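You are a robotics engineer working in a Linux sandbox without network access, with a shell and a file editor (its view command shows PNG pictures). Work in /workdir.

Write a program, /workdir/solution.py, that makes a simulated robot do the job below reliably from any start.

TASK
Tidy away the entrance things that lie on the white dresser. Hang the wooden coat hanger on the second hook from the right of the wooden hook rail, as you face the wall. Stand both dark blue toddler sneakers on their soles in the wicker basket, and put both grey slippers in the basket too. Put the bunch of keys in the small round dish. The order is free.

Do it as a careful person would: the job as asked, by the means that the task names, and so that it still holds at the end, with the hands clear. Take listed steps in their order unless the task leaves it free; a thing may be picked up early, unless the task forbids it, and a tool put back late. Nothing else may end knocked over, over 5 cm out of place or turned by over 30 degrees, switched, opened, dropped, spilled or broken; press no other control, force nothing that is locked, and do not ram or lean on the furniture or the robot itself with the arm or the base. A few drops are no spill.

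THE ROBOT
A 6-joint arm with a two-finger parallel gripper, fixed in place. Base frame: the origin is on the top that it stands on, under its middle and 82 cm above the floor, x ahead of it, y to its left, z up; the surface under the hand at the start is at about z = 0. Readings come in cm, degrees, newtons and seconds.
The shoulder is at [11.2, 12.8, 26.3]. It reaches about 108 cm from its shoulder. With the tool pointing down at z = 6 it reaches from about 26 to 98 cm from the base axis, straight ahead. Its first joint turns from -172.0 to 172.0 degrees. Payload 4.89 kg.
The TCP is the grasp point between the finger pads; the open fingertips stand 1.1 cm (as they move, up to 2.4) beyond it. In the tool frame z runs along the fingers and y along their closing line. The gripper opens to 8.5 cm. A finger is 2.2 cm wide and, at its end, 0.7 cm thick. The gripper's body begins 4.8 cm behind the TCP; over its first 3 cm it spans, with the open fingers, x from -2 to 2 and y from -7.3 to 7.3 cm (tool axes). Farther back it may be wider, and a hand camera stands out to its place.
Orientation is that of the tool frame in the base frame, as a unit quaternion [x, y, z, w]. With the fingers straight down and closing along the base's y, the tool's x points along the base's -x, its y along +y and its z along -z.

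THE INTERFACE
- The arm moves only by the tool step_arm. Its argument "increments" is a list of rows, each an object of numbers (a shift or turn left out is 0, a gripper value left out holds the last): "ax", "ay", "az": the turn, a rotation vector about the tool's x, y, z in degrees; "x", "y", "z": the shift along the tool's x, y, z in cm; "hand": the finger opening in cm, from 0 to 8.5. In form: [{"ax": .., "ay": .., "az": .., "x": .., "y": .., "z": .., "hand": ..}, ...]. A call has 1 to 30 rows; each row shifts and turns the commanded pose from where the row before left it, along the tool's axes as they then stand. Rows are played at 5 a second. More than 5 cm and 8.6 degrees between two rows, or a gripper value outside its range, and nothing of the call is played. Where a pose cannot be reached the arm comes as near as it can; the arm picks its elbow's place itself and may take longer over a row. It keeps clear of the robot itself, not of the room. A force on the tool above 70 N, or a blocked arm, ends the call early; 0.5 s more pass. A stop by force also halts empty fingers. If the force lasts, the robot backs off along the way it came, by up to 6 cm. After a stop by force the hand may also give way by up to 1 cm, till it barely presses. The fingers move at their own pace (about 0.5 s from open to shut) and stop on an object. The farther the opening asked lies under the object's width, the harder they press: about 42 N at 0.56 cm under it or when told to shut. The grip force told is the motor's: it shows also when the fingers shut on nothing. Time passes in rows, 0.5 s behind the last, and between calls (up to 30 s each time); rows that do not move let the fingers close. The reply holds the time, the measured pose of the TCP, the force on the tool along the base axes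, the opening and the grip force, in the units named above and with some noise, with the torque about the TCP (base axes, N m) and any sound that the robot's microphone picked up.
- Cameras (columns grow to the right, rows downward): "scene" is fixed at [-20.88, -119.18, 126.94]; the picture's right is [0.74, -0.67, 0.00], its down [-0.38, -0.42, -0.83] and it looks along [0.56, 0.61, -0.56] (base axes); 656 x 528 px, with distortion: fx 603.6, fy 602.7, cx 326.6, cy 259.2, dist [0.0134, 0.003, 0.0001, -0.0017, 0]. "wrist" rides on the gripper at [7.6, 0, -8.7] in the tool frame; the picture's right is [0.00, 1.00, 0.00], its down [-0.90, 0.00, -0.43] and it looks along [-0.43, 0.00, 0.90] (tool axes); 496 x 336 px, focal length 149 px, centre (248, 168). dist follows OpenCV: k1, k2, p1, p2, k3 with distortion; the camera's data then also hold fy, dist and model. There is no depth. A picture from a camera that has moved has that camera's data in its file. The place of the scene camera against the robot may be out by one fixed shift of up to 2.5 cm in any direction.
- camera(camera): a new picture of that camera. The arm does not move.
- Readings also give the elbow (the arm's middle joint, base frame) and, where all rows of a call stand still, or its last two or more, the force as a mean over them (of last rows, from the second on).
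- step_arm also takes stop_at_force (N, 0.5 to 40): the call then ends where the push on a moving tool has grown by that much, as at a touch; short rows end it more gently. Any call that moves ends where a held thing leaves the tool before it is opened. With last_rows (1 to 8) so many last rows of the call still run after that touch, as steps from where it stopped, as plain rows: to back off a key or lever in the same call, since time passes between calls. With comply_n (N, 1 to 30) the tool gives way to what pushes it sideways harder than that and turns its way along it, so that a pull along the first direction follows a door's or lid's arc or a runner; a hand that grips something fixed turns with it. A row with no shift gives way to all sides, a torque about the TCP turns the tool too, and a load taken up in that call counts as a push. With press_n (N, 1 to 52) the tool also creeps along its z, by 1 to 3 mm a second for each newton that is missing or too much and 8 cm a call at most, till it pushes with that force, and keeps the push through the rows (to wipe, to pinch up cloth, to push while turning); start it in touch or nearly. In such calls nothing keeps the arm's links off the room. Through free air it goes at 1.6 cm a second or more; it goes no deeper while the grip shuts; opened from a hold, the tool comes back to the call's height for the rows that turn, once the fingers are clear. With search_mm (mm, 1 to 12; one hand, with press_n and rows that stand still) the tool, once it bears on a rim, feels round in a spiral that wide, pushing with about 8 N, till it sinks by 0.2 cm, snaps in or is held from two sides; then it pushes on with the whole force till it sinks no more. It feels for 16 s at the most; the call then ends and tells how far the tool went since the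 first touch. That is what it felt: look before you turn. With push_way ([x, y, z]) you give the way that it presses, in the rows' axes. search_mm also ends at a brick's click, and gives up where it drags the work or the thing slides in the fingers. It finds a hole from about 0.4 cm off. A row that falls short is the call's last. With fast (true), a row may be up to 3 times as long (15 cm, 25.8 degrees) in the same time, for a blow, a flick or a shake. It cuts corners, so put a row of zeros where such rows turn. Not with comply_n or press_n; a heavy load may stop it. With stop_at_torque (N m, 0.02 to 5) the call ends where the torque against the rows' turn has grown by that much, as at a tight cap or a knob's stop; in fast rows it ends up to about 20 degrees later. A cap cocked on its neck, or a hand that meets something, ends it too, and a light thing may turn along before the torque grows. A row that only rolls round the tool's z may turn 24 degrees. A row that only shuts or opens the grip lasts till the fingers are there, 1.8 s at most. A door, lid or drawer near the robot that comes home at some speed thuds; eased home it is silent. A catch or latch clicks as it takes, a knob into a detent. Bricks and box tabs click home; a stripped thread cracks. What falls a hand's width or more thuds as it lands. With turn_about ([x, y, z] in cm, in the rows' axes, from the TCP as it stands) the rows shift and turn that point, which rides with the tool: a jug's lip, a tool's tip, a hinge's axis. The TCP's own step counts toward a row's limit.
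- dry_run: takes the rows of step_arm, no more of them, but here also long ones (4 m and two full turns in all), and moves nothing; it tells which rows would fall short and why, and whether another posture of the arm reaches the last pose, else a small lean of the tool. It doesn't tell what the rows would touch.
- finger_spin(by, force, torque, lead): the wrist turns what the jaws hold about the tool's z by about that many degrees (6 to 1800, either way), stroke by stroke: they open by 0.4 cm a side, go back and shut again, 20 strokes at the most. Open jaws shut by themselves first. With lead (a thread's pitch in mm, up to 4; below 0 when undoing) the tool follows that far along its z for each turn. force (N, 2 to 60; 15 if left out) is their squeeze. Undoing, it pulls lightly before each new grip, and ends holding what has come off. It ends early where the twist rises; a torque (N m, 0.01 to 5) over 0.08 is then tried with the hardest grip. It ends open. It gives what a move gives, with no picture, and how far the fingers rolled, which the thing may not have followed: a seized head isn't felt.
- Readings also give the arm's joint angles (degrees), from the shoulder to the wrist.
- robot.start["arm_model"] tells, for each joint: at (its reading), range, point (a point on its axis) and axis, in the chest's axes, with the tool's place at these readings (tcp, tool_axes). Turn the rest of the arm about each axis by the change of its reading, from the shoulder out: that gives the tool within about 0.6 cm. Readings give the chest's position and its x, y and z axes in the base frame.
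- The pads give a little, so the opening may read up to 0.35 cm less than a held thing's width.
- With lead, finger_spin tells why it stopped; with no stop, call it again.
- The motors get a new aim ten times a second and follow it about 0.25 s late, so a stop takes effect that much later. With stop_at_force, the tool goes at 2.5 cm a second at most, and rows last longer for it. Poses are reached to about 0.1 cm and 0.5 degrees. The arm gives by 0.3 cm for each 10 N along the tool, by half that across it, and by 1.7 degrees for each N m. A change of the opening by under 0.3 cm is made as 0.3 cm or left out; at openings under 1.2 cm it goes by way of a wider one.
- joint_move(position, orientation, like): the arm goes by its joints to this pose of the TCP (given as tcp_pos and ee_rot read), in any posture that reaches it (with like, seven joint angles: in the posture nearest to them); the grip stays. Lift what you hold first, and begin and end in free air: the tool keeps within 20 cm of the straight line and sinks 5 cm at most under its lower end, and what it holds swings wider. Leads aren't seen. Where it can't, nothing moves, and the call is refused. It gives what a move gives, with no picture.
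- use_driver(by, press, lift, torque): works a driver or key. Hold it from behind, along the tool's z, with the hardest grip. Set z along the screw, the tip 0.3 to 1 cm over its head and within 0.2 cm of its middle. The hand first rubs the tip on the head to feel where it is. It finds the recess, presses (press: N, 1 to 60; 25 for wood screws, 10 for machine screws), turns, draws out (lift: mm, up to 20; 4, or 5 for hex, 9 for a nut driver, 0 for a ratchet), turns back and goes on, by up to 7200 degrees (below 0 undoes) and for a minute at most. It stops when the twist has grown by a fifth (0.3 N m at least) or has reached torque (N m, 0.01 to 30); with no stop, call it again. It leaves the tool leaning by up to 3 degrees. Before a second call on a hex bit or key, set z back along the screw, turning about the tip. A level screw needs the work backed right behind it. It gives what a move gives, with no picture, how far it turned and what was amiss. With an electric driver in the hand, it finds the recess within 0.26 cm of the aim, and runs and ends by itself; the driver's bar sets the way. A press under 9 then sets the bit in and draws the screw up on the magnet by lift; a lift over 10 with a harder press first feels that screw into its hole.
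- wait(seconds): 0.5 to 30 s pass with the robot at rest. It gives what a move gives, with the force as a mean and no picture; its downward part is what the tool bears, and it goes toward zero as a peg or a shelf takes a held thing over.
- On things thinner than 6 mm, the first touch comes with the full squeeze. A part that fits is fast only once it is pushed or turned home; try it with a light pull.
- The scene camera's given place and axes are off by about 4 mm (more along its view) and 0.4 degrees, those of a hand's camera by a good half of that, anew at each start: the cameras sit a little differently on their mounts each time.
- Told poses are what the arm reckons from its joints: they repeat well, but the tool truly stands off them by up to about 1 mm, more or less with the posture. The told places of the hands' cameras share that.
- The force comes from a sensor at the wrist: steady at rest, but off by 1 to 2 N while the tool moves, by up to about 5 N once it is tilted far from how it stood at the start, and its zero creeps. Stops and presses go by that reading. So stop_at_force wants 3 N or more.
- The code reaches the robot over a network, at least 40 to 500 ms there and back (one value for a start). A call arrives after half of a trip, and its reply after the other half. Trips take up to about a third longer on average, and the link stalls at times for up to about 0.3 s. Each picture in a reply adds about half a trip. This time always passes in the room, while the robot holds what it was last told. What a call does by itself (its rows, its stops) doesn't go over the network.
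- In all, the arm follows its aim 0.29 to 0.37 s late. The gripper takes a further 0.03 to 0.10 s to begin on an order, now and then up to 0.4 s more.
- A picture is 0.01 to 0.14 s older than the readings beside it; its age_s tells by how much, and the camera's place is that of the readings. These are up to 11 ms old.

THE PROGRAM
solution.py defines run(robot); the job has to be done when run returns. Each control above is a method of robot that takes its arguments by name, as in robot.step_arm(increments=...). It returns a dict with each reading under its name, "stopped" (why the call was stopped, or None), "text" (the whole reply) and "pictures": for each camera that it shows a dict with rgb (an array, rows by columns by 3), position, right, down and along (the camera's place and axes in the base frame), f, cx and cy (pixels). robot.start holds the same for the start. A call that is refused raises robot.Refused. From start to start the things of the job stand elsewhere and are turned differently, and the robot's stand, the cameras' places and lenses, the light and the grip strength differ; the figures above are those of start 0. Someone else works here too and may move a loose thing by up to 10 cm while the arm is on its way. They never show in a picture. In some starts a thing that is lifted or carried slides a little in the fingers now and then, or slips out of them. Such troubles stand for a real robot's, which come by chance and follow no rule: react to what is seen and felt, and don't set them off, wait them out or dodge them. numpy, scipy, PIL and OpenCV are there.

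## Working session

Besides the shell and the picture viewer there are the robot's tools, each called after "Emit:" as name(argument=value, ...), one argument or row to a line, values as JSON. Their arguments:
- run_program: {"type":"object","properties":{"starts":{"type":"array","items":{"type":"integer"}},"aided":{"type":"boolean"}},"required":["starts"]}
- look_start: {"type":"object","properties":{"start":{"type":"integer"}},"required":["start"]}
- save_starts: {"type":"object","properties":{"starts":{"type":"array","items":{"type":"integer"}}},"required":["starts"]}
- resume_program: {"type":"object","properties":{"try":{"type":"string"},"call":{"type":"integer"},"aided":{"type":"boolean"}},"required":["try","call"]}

Start 0 reads:
clock: 0.0
tcp_pos: [38.79, 1.01, 73.8]
ee_rot: [0.0, 1.0, 0.0, 0.0]
contact_force: [0.0, 0.0, 0.0]
torque: [0.0, 0.0, 0.0]
gripper_width: 8.52
gripper_force: 0.1
joint angles: [-22.3, -7.8, 0.0, 48.8, 41.0, 90.0, -22.4]
elbow: [0.88, 2.8, 68.41]
chest position: [-0.01, -0.01, 26.31]
chest axes: [[1.0, 0.0004, 0.0], [-0.0004, 1.0, 0.0], [0.0, 0.0, 1.0]]
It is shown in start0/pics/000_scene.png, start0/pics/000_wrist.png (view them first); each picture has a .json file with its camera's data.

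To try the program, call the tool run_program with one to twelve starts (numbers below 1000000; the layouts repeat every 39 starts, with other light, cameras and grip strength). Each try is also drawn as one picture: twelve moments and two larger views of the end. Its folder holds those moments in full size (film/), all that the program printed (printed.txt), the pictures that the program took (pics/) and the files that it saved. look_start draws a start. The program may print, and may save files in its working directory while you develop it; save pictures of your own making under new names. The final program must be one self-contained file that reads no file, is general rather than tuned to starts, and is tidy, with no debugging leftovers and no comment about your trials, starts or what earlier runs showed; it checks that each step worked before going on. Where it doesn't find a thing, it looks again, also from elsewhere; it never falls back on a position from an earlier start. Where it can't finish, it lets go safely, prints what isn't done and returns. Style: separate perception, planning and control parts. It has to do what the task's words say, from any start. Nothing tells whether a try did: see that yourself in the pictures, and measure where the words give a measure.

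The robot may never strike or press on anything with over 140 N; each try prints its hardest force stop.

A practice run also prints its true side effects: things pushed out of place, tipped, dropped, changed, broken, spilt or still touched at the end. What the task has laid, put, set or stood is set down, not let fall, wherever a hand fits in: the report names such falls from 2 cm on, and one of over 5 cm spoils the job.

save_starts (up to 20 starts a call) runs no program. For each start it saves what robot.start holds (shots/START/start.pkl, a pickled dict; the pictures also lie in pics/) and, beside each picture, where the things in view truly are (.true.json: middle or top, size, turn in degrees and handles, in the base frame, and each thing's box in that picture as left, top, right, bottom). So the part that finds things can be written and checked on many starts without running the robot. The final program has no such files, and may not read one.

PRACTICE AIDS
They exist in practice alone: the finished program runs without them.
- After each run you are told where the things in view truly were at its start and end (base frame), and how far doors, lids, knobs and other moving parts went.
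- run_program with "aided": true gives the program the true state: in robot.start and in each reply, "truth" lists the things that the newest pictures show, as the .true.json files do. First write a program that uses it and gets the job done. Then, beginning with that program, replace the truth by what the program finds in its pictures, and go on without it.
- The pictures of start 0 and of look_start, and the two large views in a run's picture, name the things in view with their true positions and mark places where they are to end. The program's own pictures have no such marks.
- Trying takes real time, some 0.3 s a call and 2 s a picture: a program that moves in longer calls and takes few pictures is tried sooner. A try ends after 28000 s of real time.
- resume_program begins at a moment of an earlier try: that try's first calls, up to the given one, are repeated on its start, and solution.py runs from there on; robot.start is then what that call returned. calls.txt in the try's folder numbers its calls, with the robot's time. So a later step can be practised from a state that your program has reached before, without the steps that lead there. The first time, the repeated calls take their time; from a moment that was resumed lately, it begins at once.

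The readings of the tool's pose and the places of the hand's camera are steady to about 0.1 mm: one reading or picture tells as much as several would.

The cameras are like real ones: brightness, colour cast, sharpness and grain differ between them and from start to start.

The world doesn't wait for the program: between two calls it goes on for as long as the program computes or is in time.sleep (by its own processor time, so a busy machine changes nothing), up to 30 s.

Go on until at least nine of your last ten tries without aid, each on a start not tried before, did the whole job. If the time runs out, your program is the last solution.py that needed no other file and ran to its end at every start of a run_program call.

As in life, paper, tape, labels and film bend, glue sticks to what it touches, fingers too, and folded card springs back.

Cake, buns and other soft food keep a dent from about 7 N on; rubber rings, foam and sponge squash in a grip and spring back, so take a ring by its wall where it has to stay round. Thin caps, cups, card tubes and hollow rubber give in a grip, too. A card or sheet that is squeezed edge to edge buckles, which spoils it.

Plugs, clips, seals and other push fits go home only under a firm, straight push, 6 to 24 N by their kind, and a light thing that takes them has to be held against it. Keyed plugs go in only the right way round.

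```bash
cd /workdir; ls -laR . | head -50; cat start0/pics/*.json; nproc; free -g; python3 -V; pip list 2>/dev/null
```

```text
.:
total 16
drwxr-xr-x  4 agent agent 4096 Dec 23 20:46 .
drwxr-xr-x 22 root  root  4096 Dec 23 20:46 ..
drwxr-xr-x  2 agent agent 4096 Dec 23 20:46 pics
drwxr-xr-x  3 agent agent 4096 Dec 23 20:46 start0

./pics:
total 8
drwxr-xr-x 2 agent agent 4096 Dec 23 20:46 .
drwxr-xr-x 4 agent agent 4096 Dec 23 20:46 ..

./start0:
total 12
drwxr-xr-x 3 agent agent 4096 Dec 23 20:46 .
drwxr-xr-x 4 agent agent 4096 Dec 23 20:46 ..
drwxr-xr-x 2 agent agent 4096 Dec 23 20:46 pics

./start0/pics:
total 748
drwxr-xr-x 2 agent agent   4096 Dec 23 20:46 .
drwxr-xr-x 3 agent agent   4096 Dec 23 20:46 ..
-rw-r--r-- 1 agent agent    275 Jan  1  1970 000_scene.json
-rw-r--r-- 1 agent agent 480928 Jan  1  1970 000_scene.png
-rw-r--r-- 1 agent agent    191 Jan  1  1970 000_wrist.json
-rw-r--r-- 1 agent agent 264116 Jan  1  1970 000_wrist.png
{"position": [-20.88, -119.18, 126.94], "right": [0.7423, -0.6701, 0.0], "down": [-0.3752, -0.4156, -0.8286], "along": [0.5552, 0.615, -0.5599], "f": 603.6, "cx": 326.6, "cy": 259.2, "fy": 602.7, "dist": [0.0134, 0.003, 0.0001, -0.0017, 0], "model": "radial", "age_s": 0.045}{"position": [31.28, 1.09, 82.52], "right": [-0.0032, 1.0, 0.0002], "down": [0.9029, 0.0028, 0.4297], "along": [0.4297, 0.0015, -0.9029], "f": 148.9, "cx": 248.0, "cy": 168.0, "age_s": 0.015}2
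               total        used        free      shared  buff/cache   available
Mem:               3           0           3           0           0           3
Swap:              0           0           0
Python 3.13.15
```

View /workdir/start0/pics/000_scene.png

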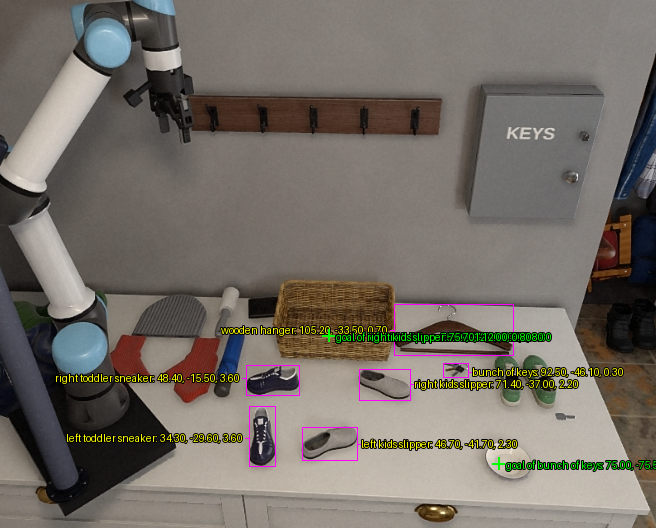

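View /workdir/start0/pics/000_wrist.png

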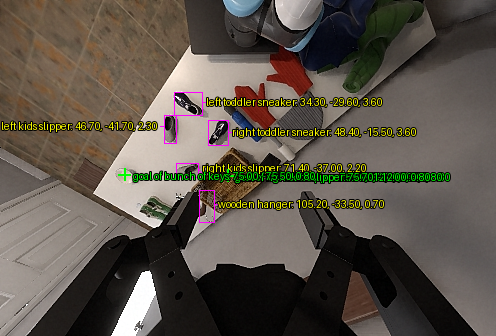

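Emit:
save_starts(
  starts=[0,1,2,3,4,5,6,7,8,9,10,11,12,13,14,15,16,17,18,19],
)

```text
shots/0: start.pkl, pics/000_scene.true.json, pics/000_wrist.true.json
shots/1: start.pkl, pics/000_scene.true.json, pics/000_wrist.true.json
shots/2: start.pkl, pics/000_scene.true.json, pics/000_wrist.true.json
shots/3: start.pkl, pics/000_scene.true.json, pics/000_wrist.true.json
shots/4: start.pkl, pics/000_scene.true.json, pics/000_wrist.true.json
shots/5: start.pkl, pics/000_scene.true.json, pics/000_wrist.true.json
shots/6: start.pkl, pics/000_scene.true.json, pics/000_wrist.true.json
shots/7: start.pkl, pics/000_scene.true.json, pics/000_wrist.true.json
shots/8: start.pkl, pics/000_scene.true.json, pics/000_wrist.true.json
shots/9: start.pkl, pics/000_scene.true.json, pics/000_wrist.true.json
shots/10: start.pkl, pics/000_scene.true.json, pics/000_wrist.true.json
shots/11: start.pkl, pics/000_scene.true.json, pics/000_wrist.true.json
shots/12: start.pkl, pics/000_scene.true.json, pics/000_wrist.true.json
shots/13: start.pkl, pics/000_scene.true.json, pics/000_wrist.true.json
shots/14: start.pkl, pics/000_scene.true.json, pics/000_wrist.true.json
shots/15: start.pkl, pics/000_scene.true.json, pics/000_wrist.true.json
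shots/16: start.pkl, pics/000_scene.true.json, pics/000_wrist.true.json
shots/17: start.pkl, pics/000_scene.true.json, pics/000_wrist.true.json
shots/18: start.pkl, pics/000_scene.true.json, pics/000_wrist.true.json
shots/19: start.pkl, pics/000_scene.true.json, pics/000_wrist.true.json
```

```bash
cd /workdir; ls -R shots | head -30; python3 -c "
import numpy, scipy, cv2, PIL
print(numpy.__version__, scipy.__version__, cv2.__version__, PIL.__version__)"; python3 -c "import sklearn" ; python3 -c "import torch"; python3 -c "import matplotlib"; which gcc g++ cc
```

```text
shots:
0
1
10
11
12
13
14
15
16
17
18
19
2
3
4
5
6
7
8
9

shots/0:
pics
start.pkl

shots/0/pics:
000_scene.json
000_scene.png
000_scene.true.json
2.3.5 1.16.1 4.12.0 12.3.0Traceback (most recent call last):
  File "<string>", line 1, in <module>
    import sklearn
ModuleNotFoundError: No module named 'sklearn'
Traceback (most recent call last):
  File "<string>", line 1, in <module>
    import torch
ModuleNotFoundError: No module named 'torch'
Traceback (most recent call last):
  File "<string>", line 1, in <module>
    import matplotlib
ModuleNotFoundError: No module named 'matplotlib'
which: no gcc in (/usr/local/sbin:/usr/local/bin:/usr/sbin:/usr/bin:/sbin:/bin)
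which: no g++ in (/usr/local/sbin:/usr/local/bin:/usr/sbin:/usr/bin:/sbin:/bin)
which: no cc in (/usr/local/sbin:/usr/local/bin:/usr/sbin:/usr/bin:/sbin:/bin)
```

Emit:
save_starts(
  starts=[20,21,22,23,24,25,26,27,28,29,30,31,32,33,34,35,36,37,38],
)

```text
shots/20: start.pkl, pics/000_scene.true.json, pics/000_wrist.true.json
shots/21: start.pkl, pics/000_scene.true.json, pics/000_wrist.true.json
shots/22: start.pkl, pics/000_scene.true.json, pics/000_wrist.true.json
shots/23: start.pkl, pics/000_scene.true.json, pics/000_wrist.true.json
shots/24: start.pkl, pics/000_scene.true.json, pics/000_wrist.true.json
shots/25: start.pkl, pics/000_scene.true.json, pics/000_wrist.true.json
shots/26: start.pkl, pics/000_scene.true.json, pics/000_wrist.true.json
shots/27: start.pkl, pics/000_scene.true.json, pics/000_wrist.true.json
shots/28: start.pkl, pics/000_scene.true.json, pics/000_wrist.true.json
shots/29: start.pkl, pics/000_scene.true.json, pics/000_wrist.true.json
shots/30: start.pkl, pics/000_scene.true.json, pics/000_wrist.true.json
shots/31: start.pkl, pics/000_scene.true.json, pics/000_wrist.true.json
shots/32: start.pkl, pics/000_scene.true.json, pics/000_wrist.true.json
shots/33: start.pkl, pics/000_scene.true.json, pics/000_wrist.true.json
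shots/34: start.pkl, pics/000_scene.true.json, pics/000_wrist.true.json
shots/35: start.pkl, pics/000_scene.true.json, pics/000_wrist.true.json
shots/36: start.pkl, pics/000_scene.true.json, pics/000_wrist.true.json
shots/37: start.pkl, pics/000_scene.true.json, pics/000_wrist.true.json
shots/38: start.pkl, pics/000_scene.true.json, pics/000_wrist.true.json
```

```bash
cd /workdir; cat shots/0/pics/000_scene.true.json; echo; python3 -c "
import pickle
d=pickle.load(open('shots/0/start.pkl','rb'))
for k,v in d.items():
    if k=='pictures':
        for c,p in v.items():
            print(c,{a:(b.shape if hasattr(b,'shape') and a=='rgb' else b) for a,b in p.items()})
    else: print(k,':',v)
"
```

```text
{"time_s": 0.0, "things": [{"name": "wooden hanger", "centre": [105.2, -33.5, 0.7], "size": [36.1, 23.2, 1.4], "yaw": -45.0, "tilt": 0, "foot_top_z": [0.0, 1.4], "box": [394, 304, 513, 355]}, {"name": "fourth hook rail hook", "top": [90.8, -6.8, 66.8], "size": [0.8, 1.5], "yaw": -45.0}, {"name": "right toddler sneaker", "centre": [48.4, -15.5, 3.6], "size": [14.8, 6.5, 7.2], "yaw": 141.0, "tilt": 0, "foot_top_z": [0.0, 7.2], "box": [246, 365, 299, 395]}, {"name": "basket", "top": [75.7, -12.0, 0.8], "size": [30.2, 19.2], "yaw": -45.0}, {"name": "left toddler sneaker", "centre": [34.3, -29.6, 3.6], "size": [14.8, 6.5, 7.2], "yaw": -126.0, "tilt": 0, "foot_top_z": [0.0, 7.2], "box": [249, 406, 275, 466]}, {"name": "left kids slipper", "centre": [46.7, -41.7, 2.3], "size": [15.2, 5.6, 4.5], "yaw": -14.0, "tilt": 0, "foot_top_z": [0.0, 4.5], "box": [302, 427, 357, 460]}, {"name": "right kids slipper", "centre": [71.4, -37.0, 2.2], "size": [15.2, 5.6, 4.3], "yaw": -67.0, "tilt": 0, "foot_top_z": [0.0, 4.3], "box": [359, 369, 410, 400]}, {"name": "bunch of keys", "centre": [92.5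, -46.1, 0.3], "size": [7.0, 6.4, 0.7], "yaw": 152.0, "tilt": 0, "foot_top_z": [0.0, 0.7], "box": [443, 363, 468, 377]}, {"name": "key dish", "top": [75.0, -75.5, 0.8], "size": [5.5, 5.5], "yaw": -134.0}]}
stopped : None
text : clock: 0.0
tcp_pos: [38.79, 1.01, 73.8]
ee_rot: [0.0, 1.0, 0.0, 0.0]
contact_force: [0.0, 0.0, 0.0]
torque: [0.0, 0.0, 0.0]
gripper_width: 8.52
gripper_force: 0.1
joint angles: [-22.3, -7.8, 0.0, 48.8, 41.0, 90.0, -22.4]
elbow: [0.88, 2.8, 68.41]
chest position: [-0.01, -0.01, 26.31]
chest axes: [[1.0, 0.0004, 0.0], [-0.0004, 1.0, 0.0], [0.0, 0.0, 1.0]]
clock : 0.0
tcp_pos : [38.79, 1.01, 73.8]
ee_rot : [0.0, 1.0, 0.0, 0.0]
contact_force : [0.0, 0.0, 0.0]
torque : [0.0, 0.0, 0.0]
gripper_width : 8.52
gripper_force : 0.1
joint angles : [-22.3, -7.8, 0.0, 48.8, 41.0, 90.0, -22.4]
elbow : [0.88, 2.8, 68.41]
chest position : [-0.01, -0.01, 26.31]
chest axes : [[1.0, 0.0004, 0.0], [-0.0004, 1.0, 0.0], [0.0, 0.0, 1.0]]
scene {'position': array([ -20.88, -119.18,  126.94]), 'right': array([ 0.7423, -0.6701,  0.    ]), 'down': array([-0.3752, -0.4156, -0.8286]), 'along': array([ 0.5552,  0.615 , -0.5599]), 'f': 603.6, 'cx': 326.6, 'cy': 259.2, 'fy': 602.7, 'dist': array([ 0.0134,  0.003 ,  0.0001, -0.0017,  0.    ]), 'model': 'radial', 'age_s': 0.045, 'rgb': (528, 656, 3)}
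wrist {'position': array([31.28,  1.09, 82.52]), 'right': array([-3.2e-03,  1.0e+00,  2.0e-04]), 'down': array([0.9029, 0.0028, 0.4297]), 'along': array([ 0.4297,  0.0015, -0.9029]), 'f': 148.9, 'cx': 248.0, 'cy': 168.0, 'age_s': 0.015, 'rgb': (336, 496, 3)}
arm_model : {'at': [-22.35, -7.82, 0.0, 48.79, 41.0, 89.99, -22.36], 'range': [[-170.0, 170.0], [-95.0, 112.0], [0.0, 0.0], [2.0, 164.0], [-66.0, 273.0], [-170.0, 170.0], [-175.0, 175.0]], 'point': [[6.0, 0.0, 0.0], [11.25, 12.76, 0.0], [11.25, 12.76, 0.0], [0.92, 2.85, 42.11], [24.69, -6.93, 71.71], [29.52, 4.82, 71.71], [38.77, 1.02, 61.71]], 'axis': [[0.0, 0.0, 1.0], [0.3802, 0.9249, 0.0], [0.0, 0.0, 0.0], [0.3802, 0.9249, 0.0], [-0.3802, -0.9249, 0.0], [-0.9249, 0.3802, -0.0006], [0.0006, -0.0001, -1.0]], 'slides': [False, False, False, False, False, False, False], 'tcp': [38.78, 1.02, 47.51], 'tool_axes': [[-1.0, -0.0003, -0.0006], [-0.0003, 1.0, -0.0001], [0.0006, -0.0001, -1.0]]}
```

```bash
cd /workdir; mkdir -p dev out; cat > dev/common.py <<'E'
import pickle, json, numpy as np, cv2
def load(s):
    d=pickle.load(open(f'/workdir/shots/{s}/start.pkl','rb'))
    t=json.load(open(f'/workdir/shots/{s}/pics/000_scene.true.json'))['things']
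    return d,{x['name']:x for x in t}
def save(name,rgb):
    cv2.imwrite(f'/workdir/out/{name}.png',np.ascontiguousarray(rgb[...,::-1]) if rgb.ndim==3 else rgb)
def grid(ims,n):
    h=max(i.shape[0] for i in ims); w=max(i.shape[1] for i in ims)
    rows=(len(ims)+n-1)//n
    G=np.zeros((rows*h,n*w,3),np.uint8)
    for k,i in enumerate(ims):
        if i.ndim==2: i=np.dstack([i]*3)
        G[k//n*h:k//n*h+i.shape[0],k%n*w:k%n*w+i.shape[1]]=i
    return G
def label(im,t):
    im=np.ascontiguousarray(im).copy()
    cv2.putText(im,str(t),(4,18),cv2.FONT_HERSHEY_SIMPLEX,0.6,(255,255,0),2); return im
E
cd dev; python3 -c "
from common import *
for g in range(5):
    ims=[label(load(s)[0]['scene']['rgb'] if 'scene' in load(s)[0] else load(s)[0]['pictures']['scene']['rgb'],s) for s in range(g*9,min(39,g*9+9))]
    save(f'g{g}',grid(ims,3))
for s in range(39):
    d,t=load(s)
    c=d['pictures']['scene']
    print(s,d['tcp_pos'],d['ee_rot'],d['chest position'],c['position'],c['along'],c['f'],c['rgb'].shape,d['pictures']['wrist']['f'],d['pictures']['wrist']['rgb'].shape)
for s in range(39):
    d,t=load(s)
    print(s)
    for n,x in t.items(): print('   ',n,x.get('centre',x.get('top')),x['size'],x['yaw'],x.get('tilt',''))
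" > ../out/list.txt; head -40 ../out/list.txt
```

```text
0 [38.79, 1.01, 73.8] [0.0, 1.0, 0.0, 0.0] [-0.01, -0.01, 26.31] [ -20.88 -119.18  126.94] [ 0.5552  0.615  -0.5599] 603.6 (528, 656, 3) 148.9 (336, 496, 3)
1 [26.34, -28.43, 73.79] [0.0, 1.0, 0.0, 0.0] [-0.01, -0.0, 26.29] [-29.35 -74.68  68.85] [ 0.8778  0.3797 -0.292 ] 446.2 (528, 656, 3) 148.9 (336, 496, 3)
2 [22.06, -37.45, 73.78] [0.001, 1.0, -0.002, -0.001] [0.01, 0.0, 26.31] [40.4  62.53 72.19] [ 0.1498 -0.9397 -0.3074] 252.8 (528, 656, 3) 148.9 (336, 496, 3)
3 [19.91, -43.04, 73.84] [0.001, 1.0, -0.002, 0.003] [-0.03, -0.01, 26.3] [156.85 -98.   146.33] [-0.5495  0.4158 -0.7247] 550.1 (528, 656, 3) 148.9 (336, 496, 3)
4 [18.44, -34.11, 78.66] [0.0, 1.0, 0.0, 0.0] [-0.02, 0.01, 26.31] [  32.08 -118.43  110.46] [ 0.3091  0.7341 -0.6046] 431.8 (528, 656, 3) 148.9 (336, 496, 3)
5 [36.82, -12.3, 73.85] [0.0, 1.0, -0.001, 0.002] [-0.01, 0.0, 26.29] [  30.91 -157.46   93.66] [ 0.2409  0.8913 -0.3842] 565.2 (528, 656, 3) 148.9 (336, 496, 3)
6 [32.31, 21.38, 73.84] [0.0, 1.0, 0.0, 0.001] [0.01, -0.01, 26.31] [205.29 -10.35  92.5 ] [-0.8845  0.28   -0.3732] 571.9 (528, 656, 3) 148.9 (336, 496, 3)
7 [29.69, 24.92, 77.78] [0.0, 1.0, 0.0, 0.0] [0.02, 0.01, 26.3] [  6.27 -47.92  72.04] [ 0.4845  0.7933 -0.3687] 249.9 (528, 656, 3) 148.9 (336, 496, 3)
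8 [16.02, 35.28, 73.82] [-0.001, 1.0, 0.001, 0.001] [0.0, 0.0, 26.3] [ 40.17 -62.56  72.05] [ 0.0654  0.9296 -0.3627] 310.0 (528, 656, 3) 148.9 (336, 496, 3)
9 [24.56, -40.55, 73.79] [0.0, 1.0, 0.0, 0.0] [0.0, 0.0, 26.3] [ 120.73 -132.24   64.47] [-0.3843  0.8851 -0.2624] 443.3 (528, 656, 3) 148.9 (336, 496, 3)
10 [33.89, -18.9, 73.82] [-0.001, 1.0, -0.002, 0.001] [0.01, 0.0, 26.3] [   0.16 -117.72   84.29] [ 0.5005  0.7651 -0.4052] 445.6 (528, 656, 3) 148.9 (336, 496, 3)
11 [22.28, -41.87, 73.78] [0.0, 1.0, 0.0, 0.0] [-0.0, 0.0, 26.3] [ 28.62 -48.1  147.09] [ 0.3555  0.2117 -0.9104] 529.1 (528, 656, 3) 148.9 (336, 496, 3)
12 [18.66, -43.59, 73.79] [0.0, 1.0, -0.001, 0.002] [-0.01, 0.02, 26.3] [ 122.38 -130.47   60.31] [-0.4395  0.875  -0.203 ] 475.6 (528, 656, 3) 148.9 (336, 496, 3)
13 [38.74, -2.32, 73.78] [0.0, 1.0, 0.0, 0.0] [0.0, 0.01, 26.3] [  89.42 -127.17   85.04] [-0.1698  0.8698 -0.4632] 384.6 (528, 656, 3) 148.9 (336, 496, 3)
14 [38.25, -6.9, 76.86] [-0.002, 1.0, 0.0, -0.001] [-0.01, -0.02, 26.28] [  -9.78 -139.28  100.07] [ 0.5055  0.7546 -0.4185] 570.0 (528, 656, 3) 148.9 (336, 496, 3)
15 [38.77, 0.78, 73.75] [0.0, 1.0, 0.0, 0.0] [0.02, 0.0, 26.32] [-17.89 -69.2   97.94] [ 0.7685  0.3955 -0.5029] 451.7 (528, 656, 3) 148.9 (336, 496, 3)
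16 [33.73, -19.15, 73.78] [0.0, 1.0, 0.0, 0.0] [0.0, 0.01, 26.3] [ 143.99 -105.84   85.22] [-0.5791  0.6884 -0.4368] 413.2 (528, 656, 3) 148.9 (336, 496, 3)
17 [20.1, 33.24, 73.82] [0.0, 1.0, 0.0, 0.001] [0.01, -0.01, 26.29] [149.74 -51.37  79.49] [-0.6246  0.6767 -0.3899] 424.0 (528, 656, 3) 148.9 (336, 496, 3)
18 [37.73, -9.09, 73.75] [0.0, 1.0, 0.0, 0.0] [-0.0, 0.0, 26.31] [166.81 -28.71  73.38] [-0.7912  0.4926 -0.3624] 401.3 (528, 656, 3) 148.9 (336, 496, 3)
19 [35.15, 16.3, 73.79] [0.001, 1.0, 0.0, 0.0] [0.01, -0.01, 26.3] [ 95.36 150.1   76.11] [-0.5972 -0.7127 -0.368 ] 408.5 (528, 656, 3) 148.9 (336, 496, 3)
20 [35.21, -16.31, 73.71] [0.001, 1.0, 0.001, 0.001] [0.01, -0.0, 26.3] [  6.82 -63.45  71.94] [ 0.6942  0.5937 -0.407 ] 238.2 (528, 656, 3) 148.9 (336, 496, 3)
21 [38.71, -2.9, 73.76] [-0.001, 1.0, 0.0, 0.0] [0.01, 0.0, 26.29] [144.89 -66.62 110.25] [-0.6689  0.3204 -0.6708] 393.3 (528, 656, 3) 148.9 (336, 496, 3)
22 [35.89, 14.55, 73.79] [-0.001, 1.0, 0.0, 0.0] [0.01, -0.01, 26.3] [ 131.08 -110.78   83.75] [-0.5125  0.7325 -0.4481] 388.5 (528, 656, 3) 148.9 (336, 496, 3)
23 [28.88, -25.87, 76.86] [-0.002, 1.0, -0.002, 0.0] [0.01, 0.01, 26.3] [ -50.45 -106.31   95.68] [ 0.778   0.5076 -0.3703] 613.9 (528, 656, 3) 148.9 (336, 496, 3)
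24 [34.76, -17.14, 73.82] [-0.001, 1.0, -0.001, 0.0] [-0.01, 0.01, 26.3] [  41.79 -254.72  126.71] [ 0.1307  0.9213 -0.3663] 711.7 (528, 656, 3) 148.9 (336, 496, 3)
25 [35.53, -15.74, 73.78] [-0.001, 1.0, 0.0, 0.0] [0.0, 0.01, 26.29] [  7.23 -64.01  72.02] [ 0.848   0.3747 -0.3749] 220.2 (528, 656, 3) 148.9 (336, 496, 3)
26 [18.4, -43.68, 73.79] [0.0, 1.0, 0.0, 0.0] [-0.0, 0.01, 26.29] [ 22.87 -50.26  54.54] [ 0.329  -0.1007 -0.9389] 220.2 (528, 656, 3) 148.9 (336, 496, 3)
27 [17.6, 34.56, 73.76] [0.001, 1.0, 0.0, 0.0] [0.0, 0.0, 26.29] [201.47 -19.36  96.09] [-0.8351  0.3605 -0.4154] 539.9 (528, 656, 3) 148.9 (336, 496, 3)
28 [35.95, -14.56, 73.76] [-0.001, 1.0, 0.0, 0.0] [-0.02, -0.01, 26.29] [ -36.1  -132.63   79.16] [ 0.684   0.6775 -0.2703] 625.3 (528, 656, 3) 148.9 (336, 496, 3)
29 [35.18, -16.29, 73.76] [-0.001, 1.0, 0.0, 0.0] [0.0, 0.01, 26.31] [  7.03 -63.56  56.18] [ 0.7735  0.5494 -0.316 ] 220.2 (528, 656, 3) 148.9 (336, 496, 3)
30 [15.16, 35.72, 73.77] [0.0, 1.0, 0.0, 0.0] [0.0, -0.01, 26.3] [ 80.55 -95.69 117.94] [-0.1152  0.8506 -0.5131] 606.1 (528, 656, 3) 148.9 (336, 496, 3)
31 [28.97, 25.76, 73.75] [-0.001, 1.0, -0.001, 0.0] [-0.0, 0.01, 26.31] [201.6   20.7   97.61] [-0.8961  0.0739 -0.4376] 521.1 (528, 656, 3) 148.9 (336, 496, 3)
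32 [38.74, 1.66, 73.78] [-0.001, 1.0, 0.0, 0.0] [0.01, -0.02, 26.28] [-34.88 -66.08  74.9 ] [ 0.8465  0.4115 -0.3379] 440.0 (528, 656, 3) 148.9 (336, 496, 3)
33 [37.38, 10.48, 73.79] [0.0, 1.0, 0.0, 0.001] [-0.01, 0.01, 26.31] [ 11.04 -65.42 137.29] [ 0.4359  0.4384 -0.786 ] 508.3 (528, 656, 3) 148.9 (336, 496, 3)
34 [31.76, -22.28, 73.79] [-0.001, 1.0, 0.0, 0.0] [-0.0, 0.0, 26.29] [  6.79 -63.67  55.62] [ 0.6811  0.5087 -0.5266] 220.2 (528, 656, 3) 148.9 (336, 496, 3)
35 [25.82, -39.79, 73.69] [-0.001, 1.0, 0.001, 0.0] [0.0, 0.0, 26.29] [  -5.75 -106.62   86.39] [ 0.6413  0.6447 -0.4161] 450.0 (528, 656, 3) 148.9 (336, 496, 3)
36 [22.23, -41.87, 73.77] [0.0, 1.0, 0.0, 0.0] [0.01, -0.01, 26.31] [ 142.95 -109.68   87.6 ] [-0.5942  0.6673 -0.4491] 421.3 (528, 656, 3) 148.9 (336, 496, 3)
37 [36.4, -13.41, 73.79] [0.0, 1.0, 0.0, 0.0] [-0.0, -0.0, 26.3] [  6.79 -63.44  71.88] [ 0.6805  0.5944 -0.4284] 243.1 (528, 656, 3) 148.9 (336, 496, 3)
38 [27.62, 27.21, 73.77] [0.0, 1.0, 0.0, 0.0] [0.01, -0.0, 26.32] [189.45  45.69 131.99] [-0.7536 -0.1119 -0.6477] 538.6 (528, 656, 3) 148.9 (336, 496, 3)
0Traceback (most recent call last):
  File "<string>", line 13, in <module>
    for n,x in t.items(): print('   ',n,x.get('centre',x.get('top')),x['size'],x['yaw'],x.get('tilt',''))
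                                                                     ~^^^^^^^^
KeyError: 'size'
```

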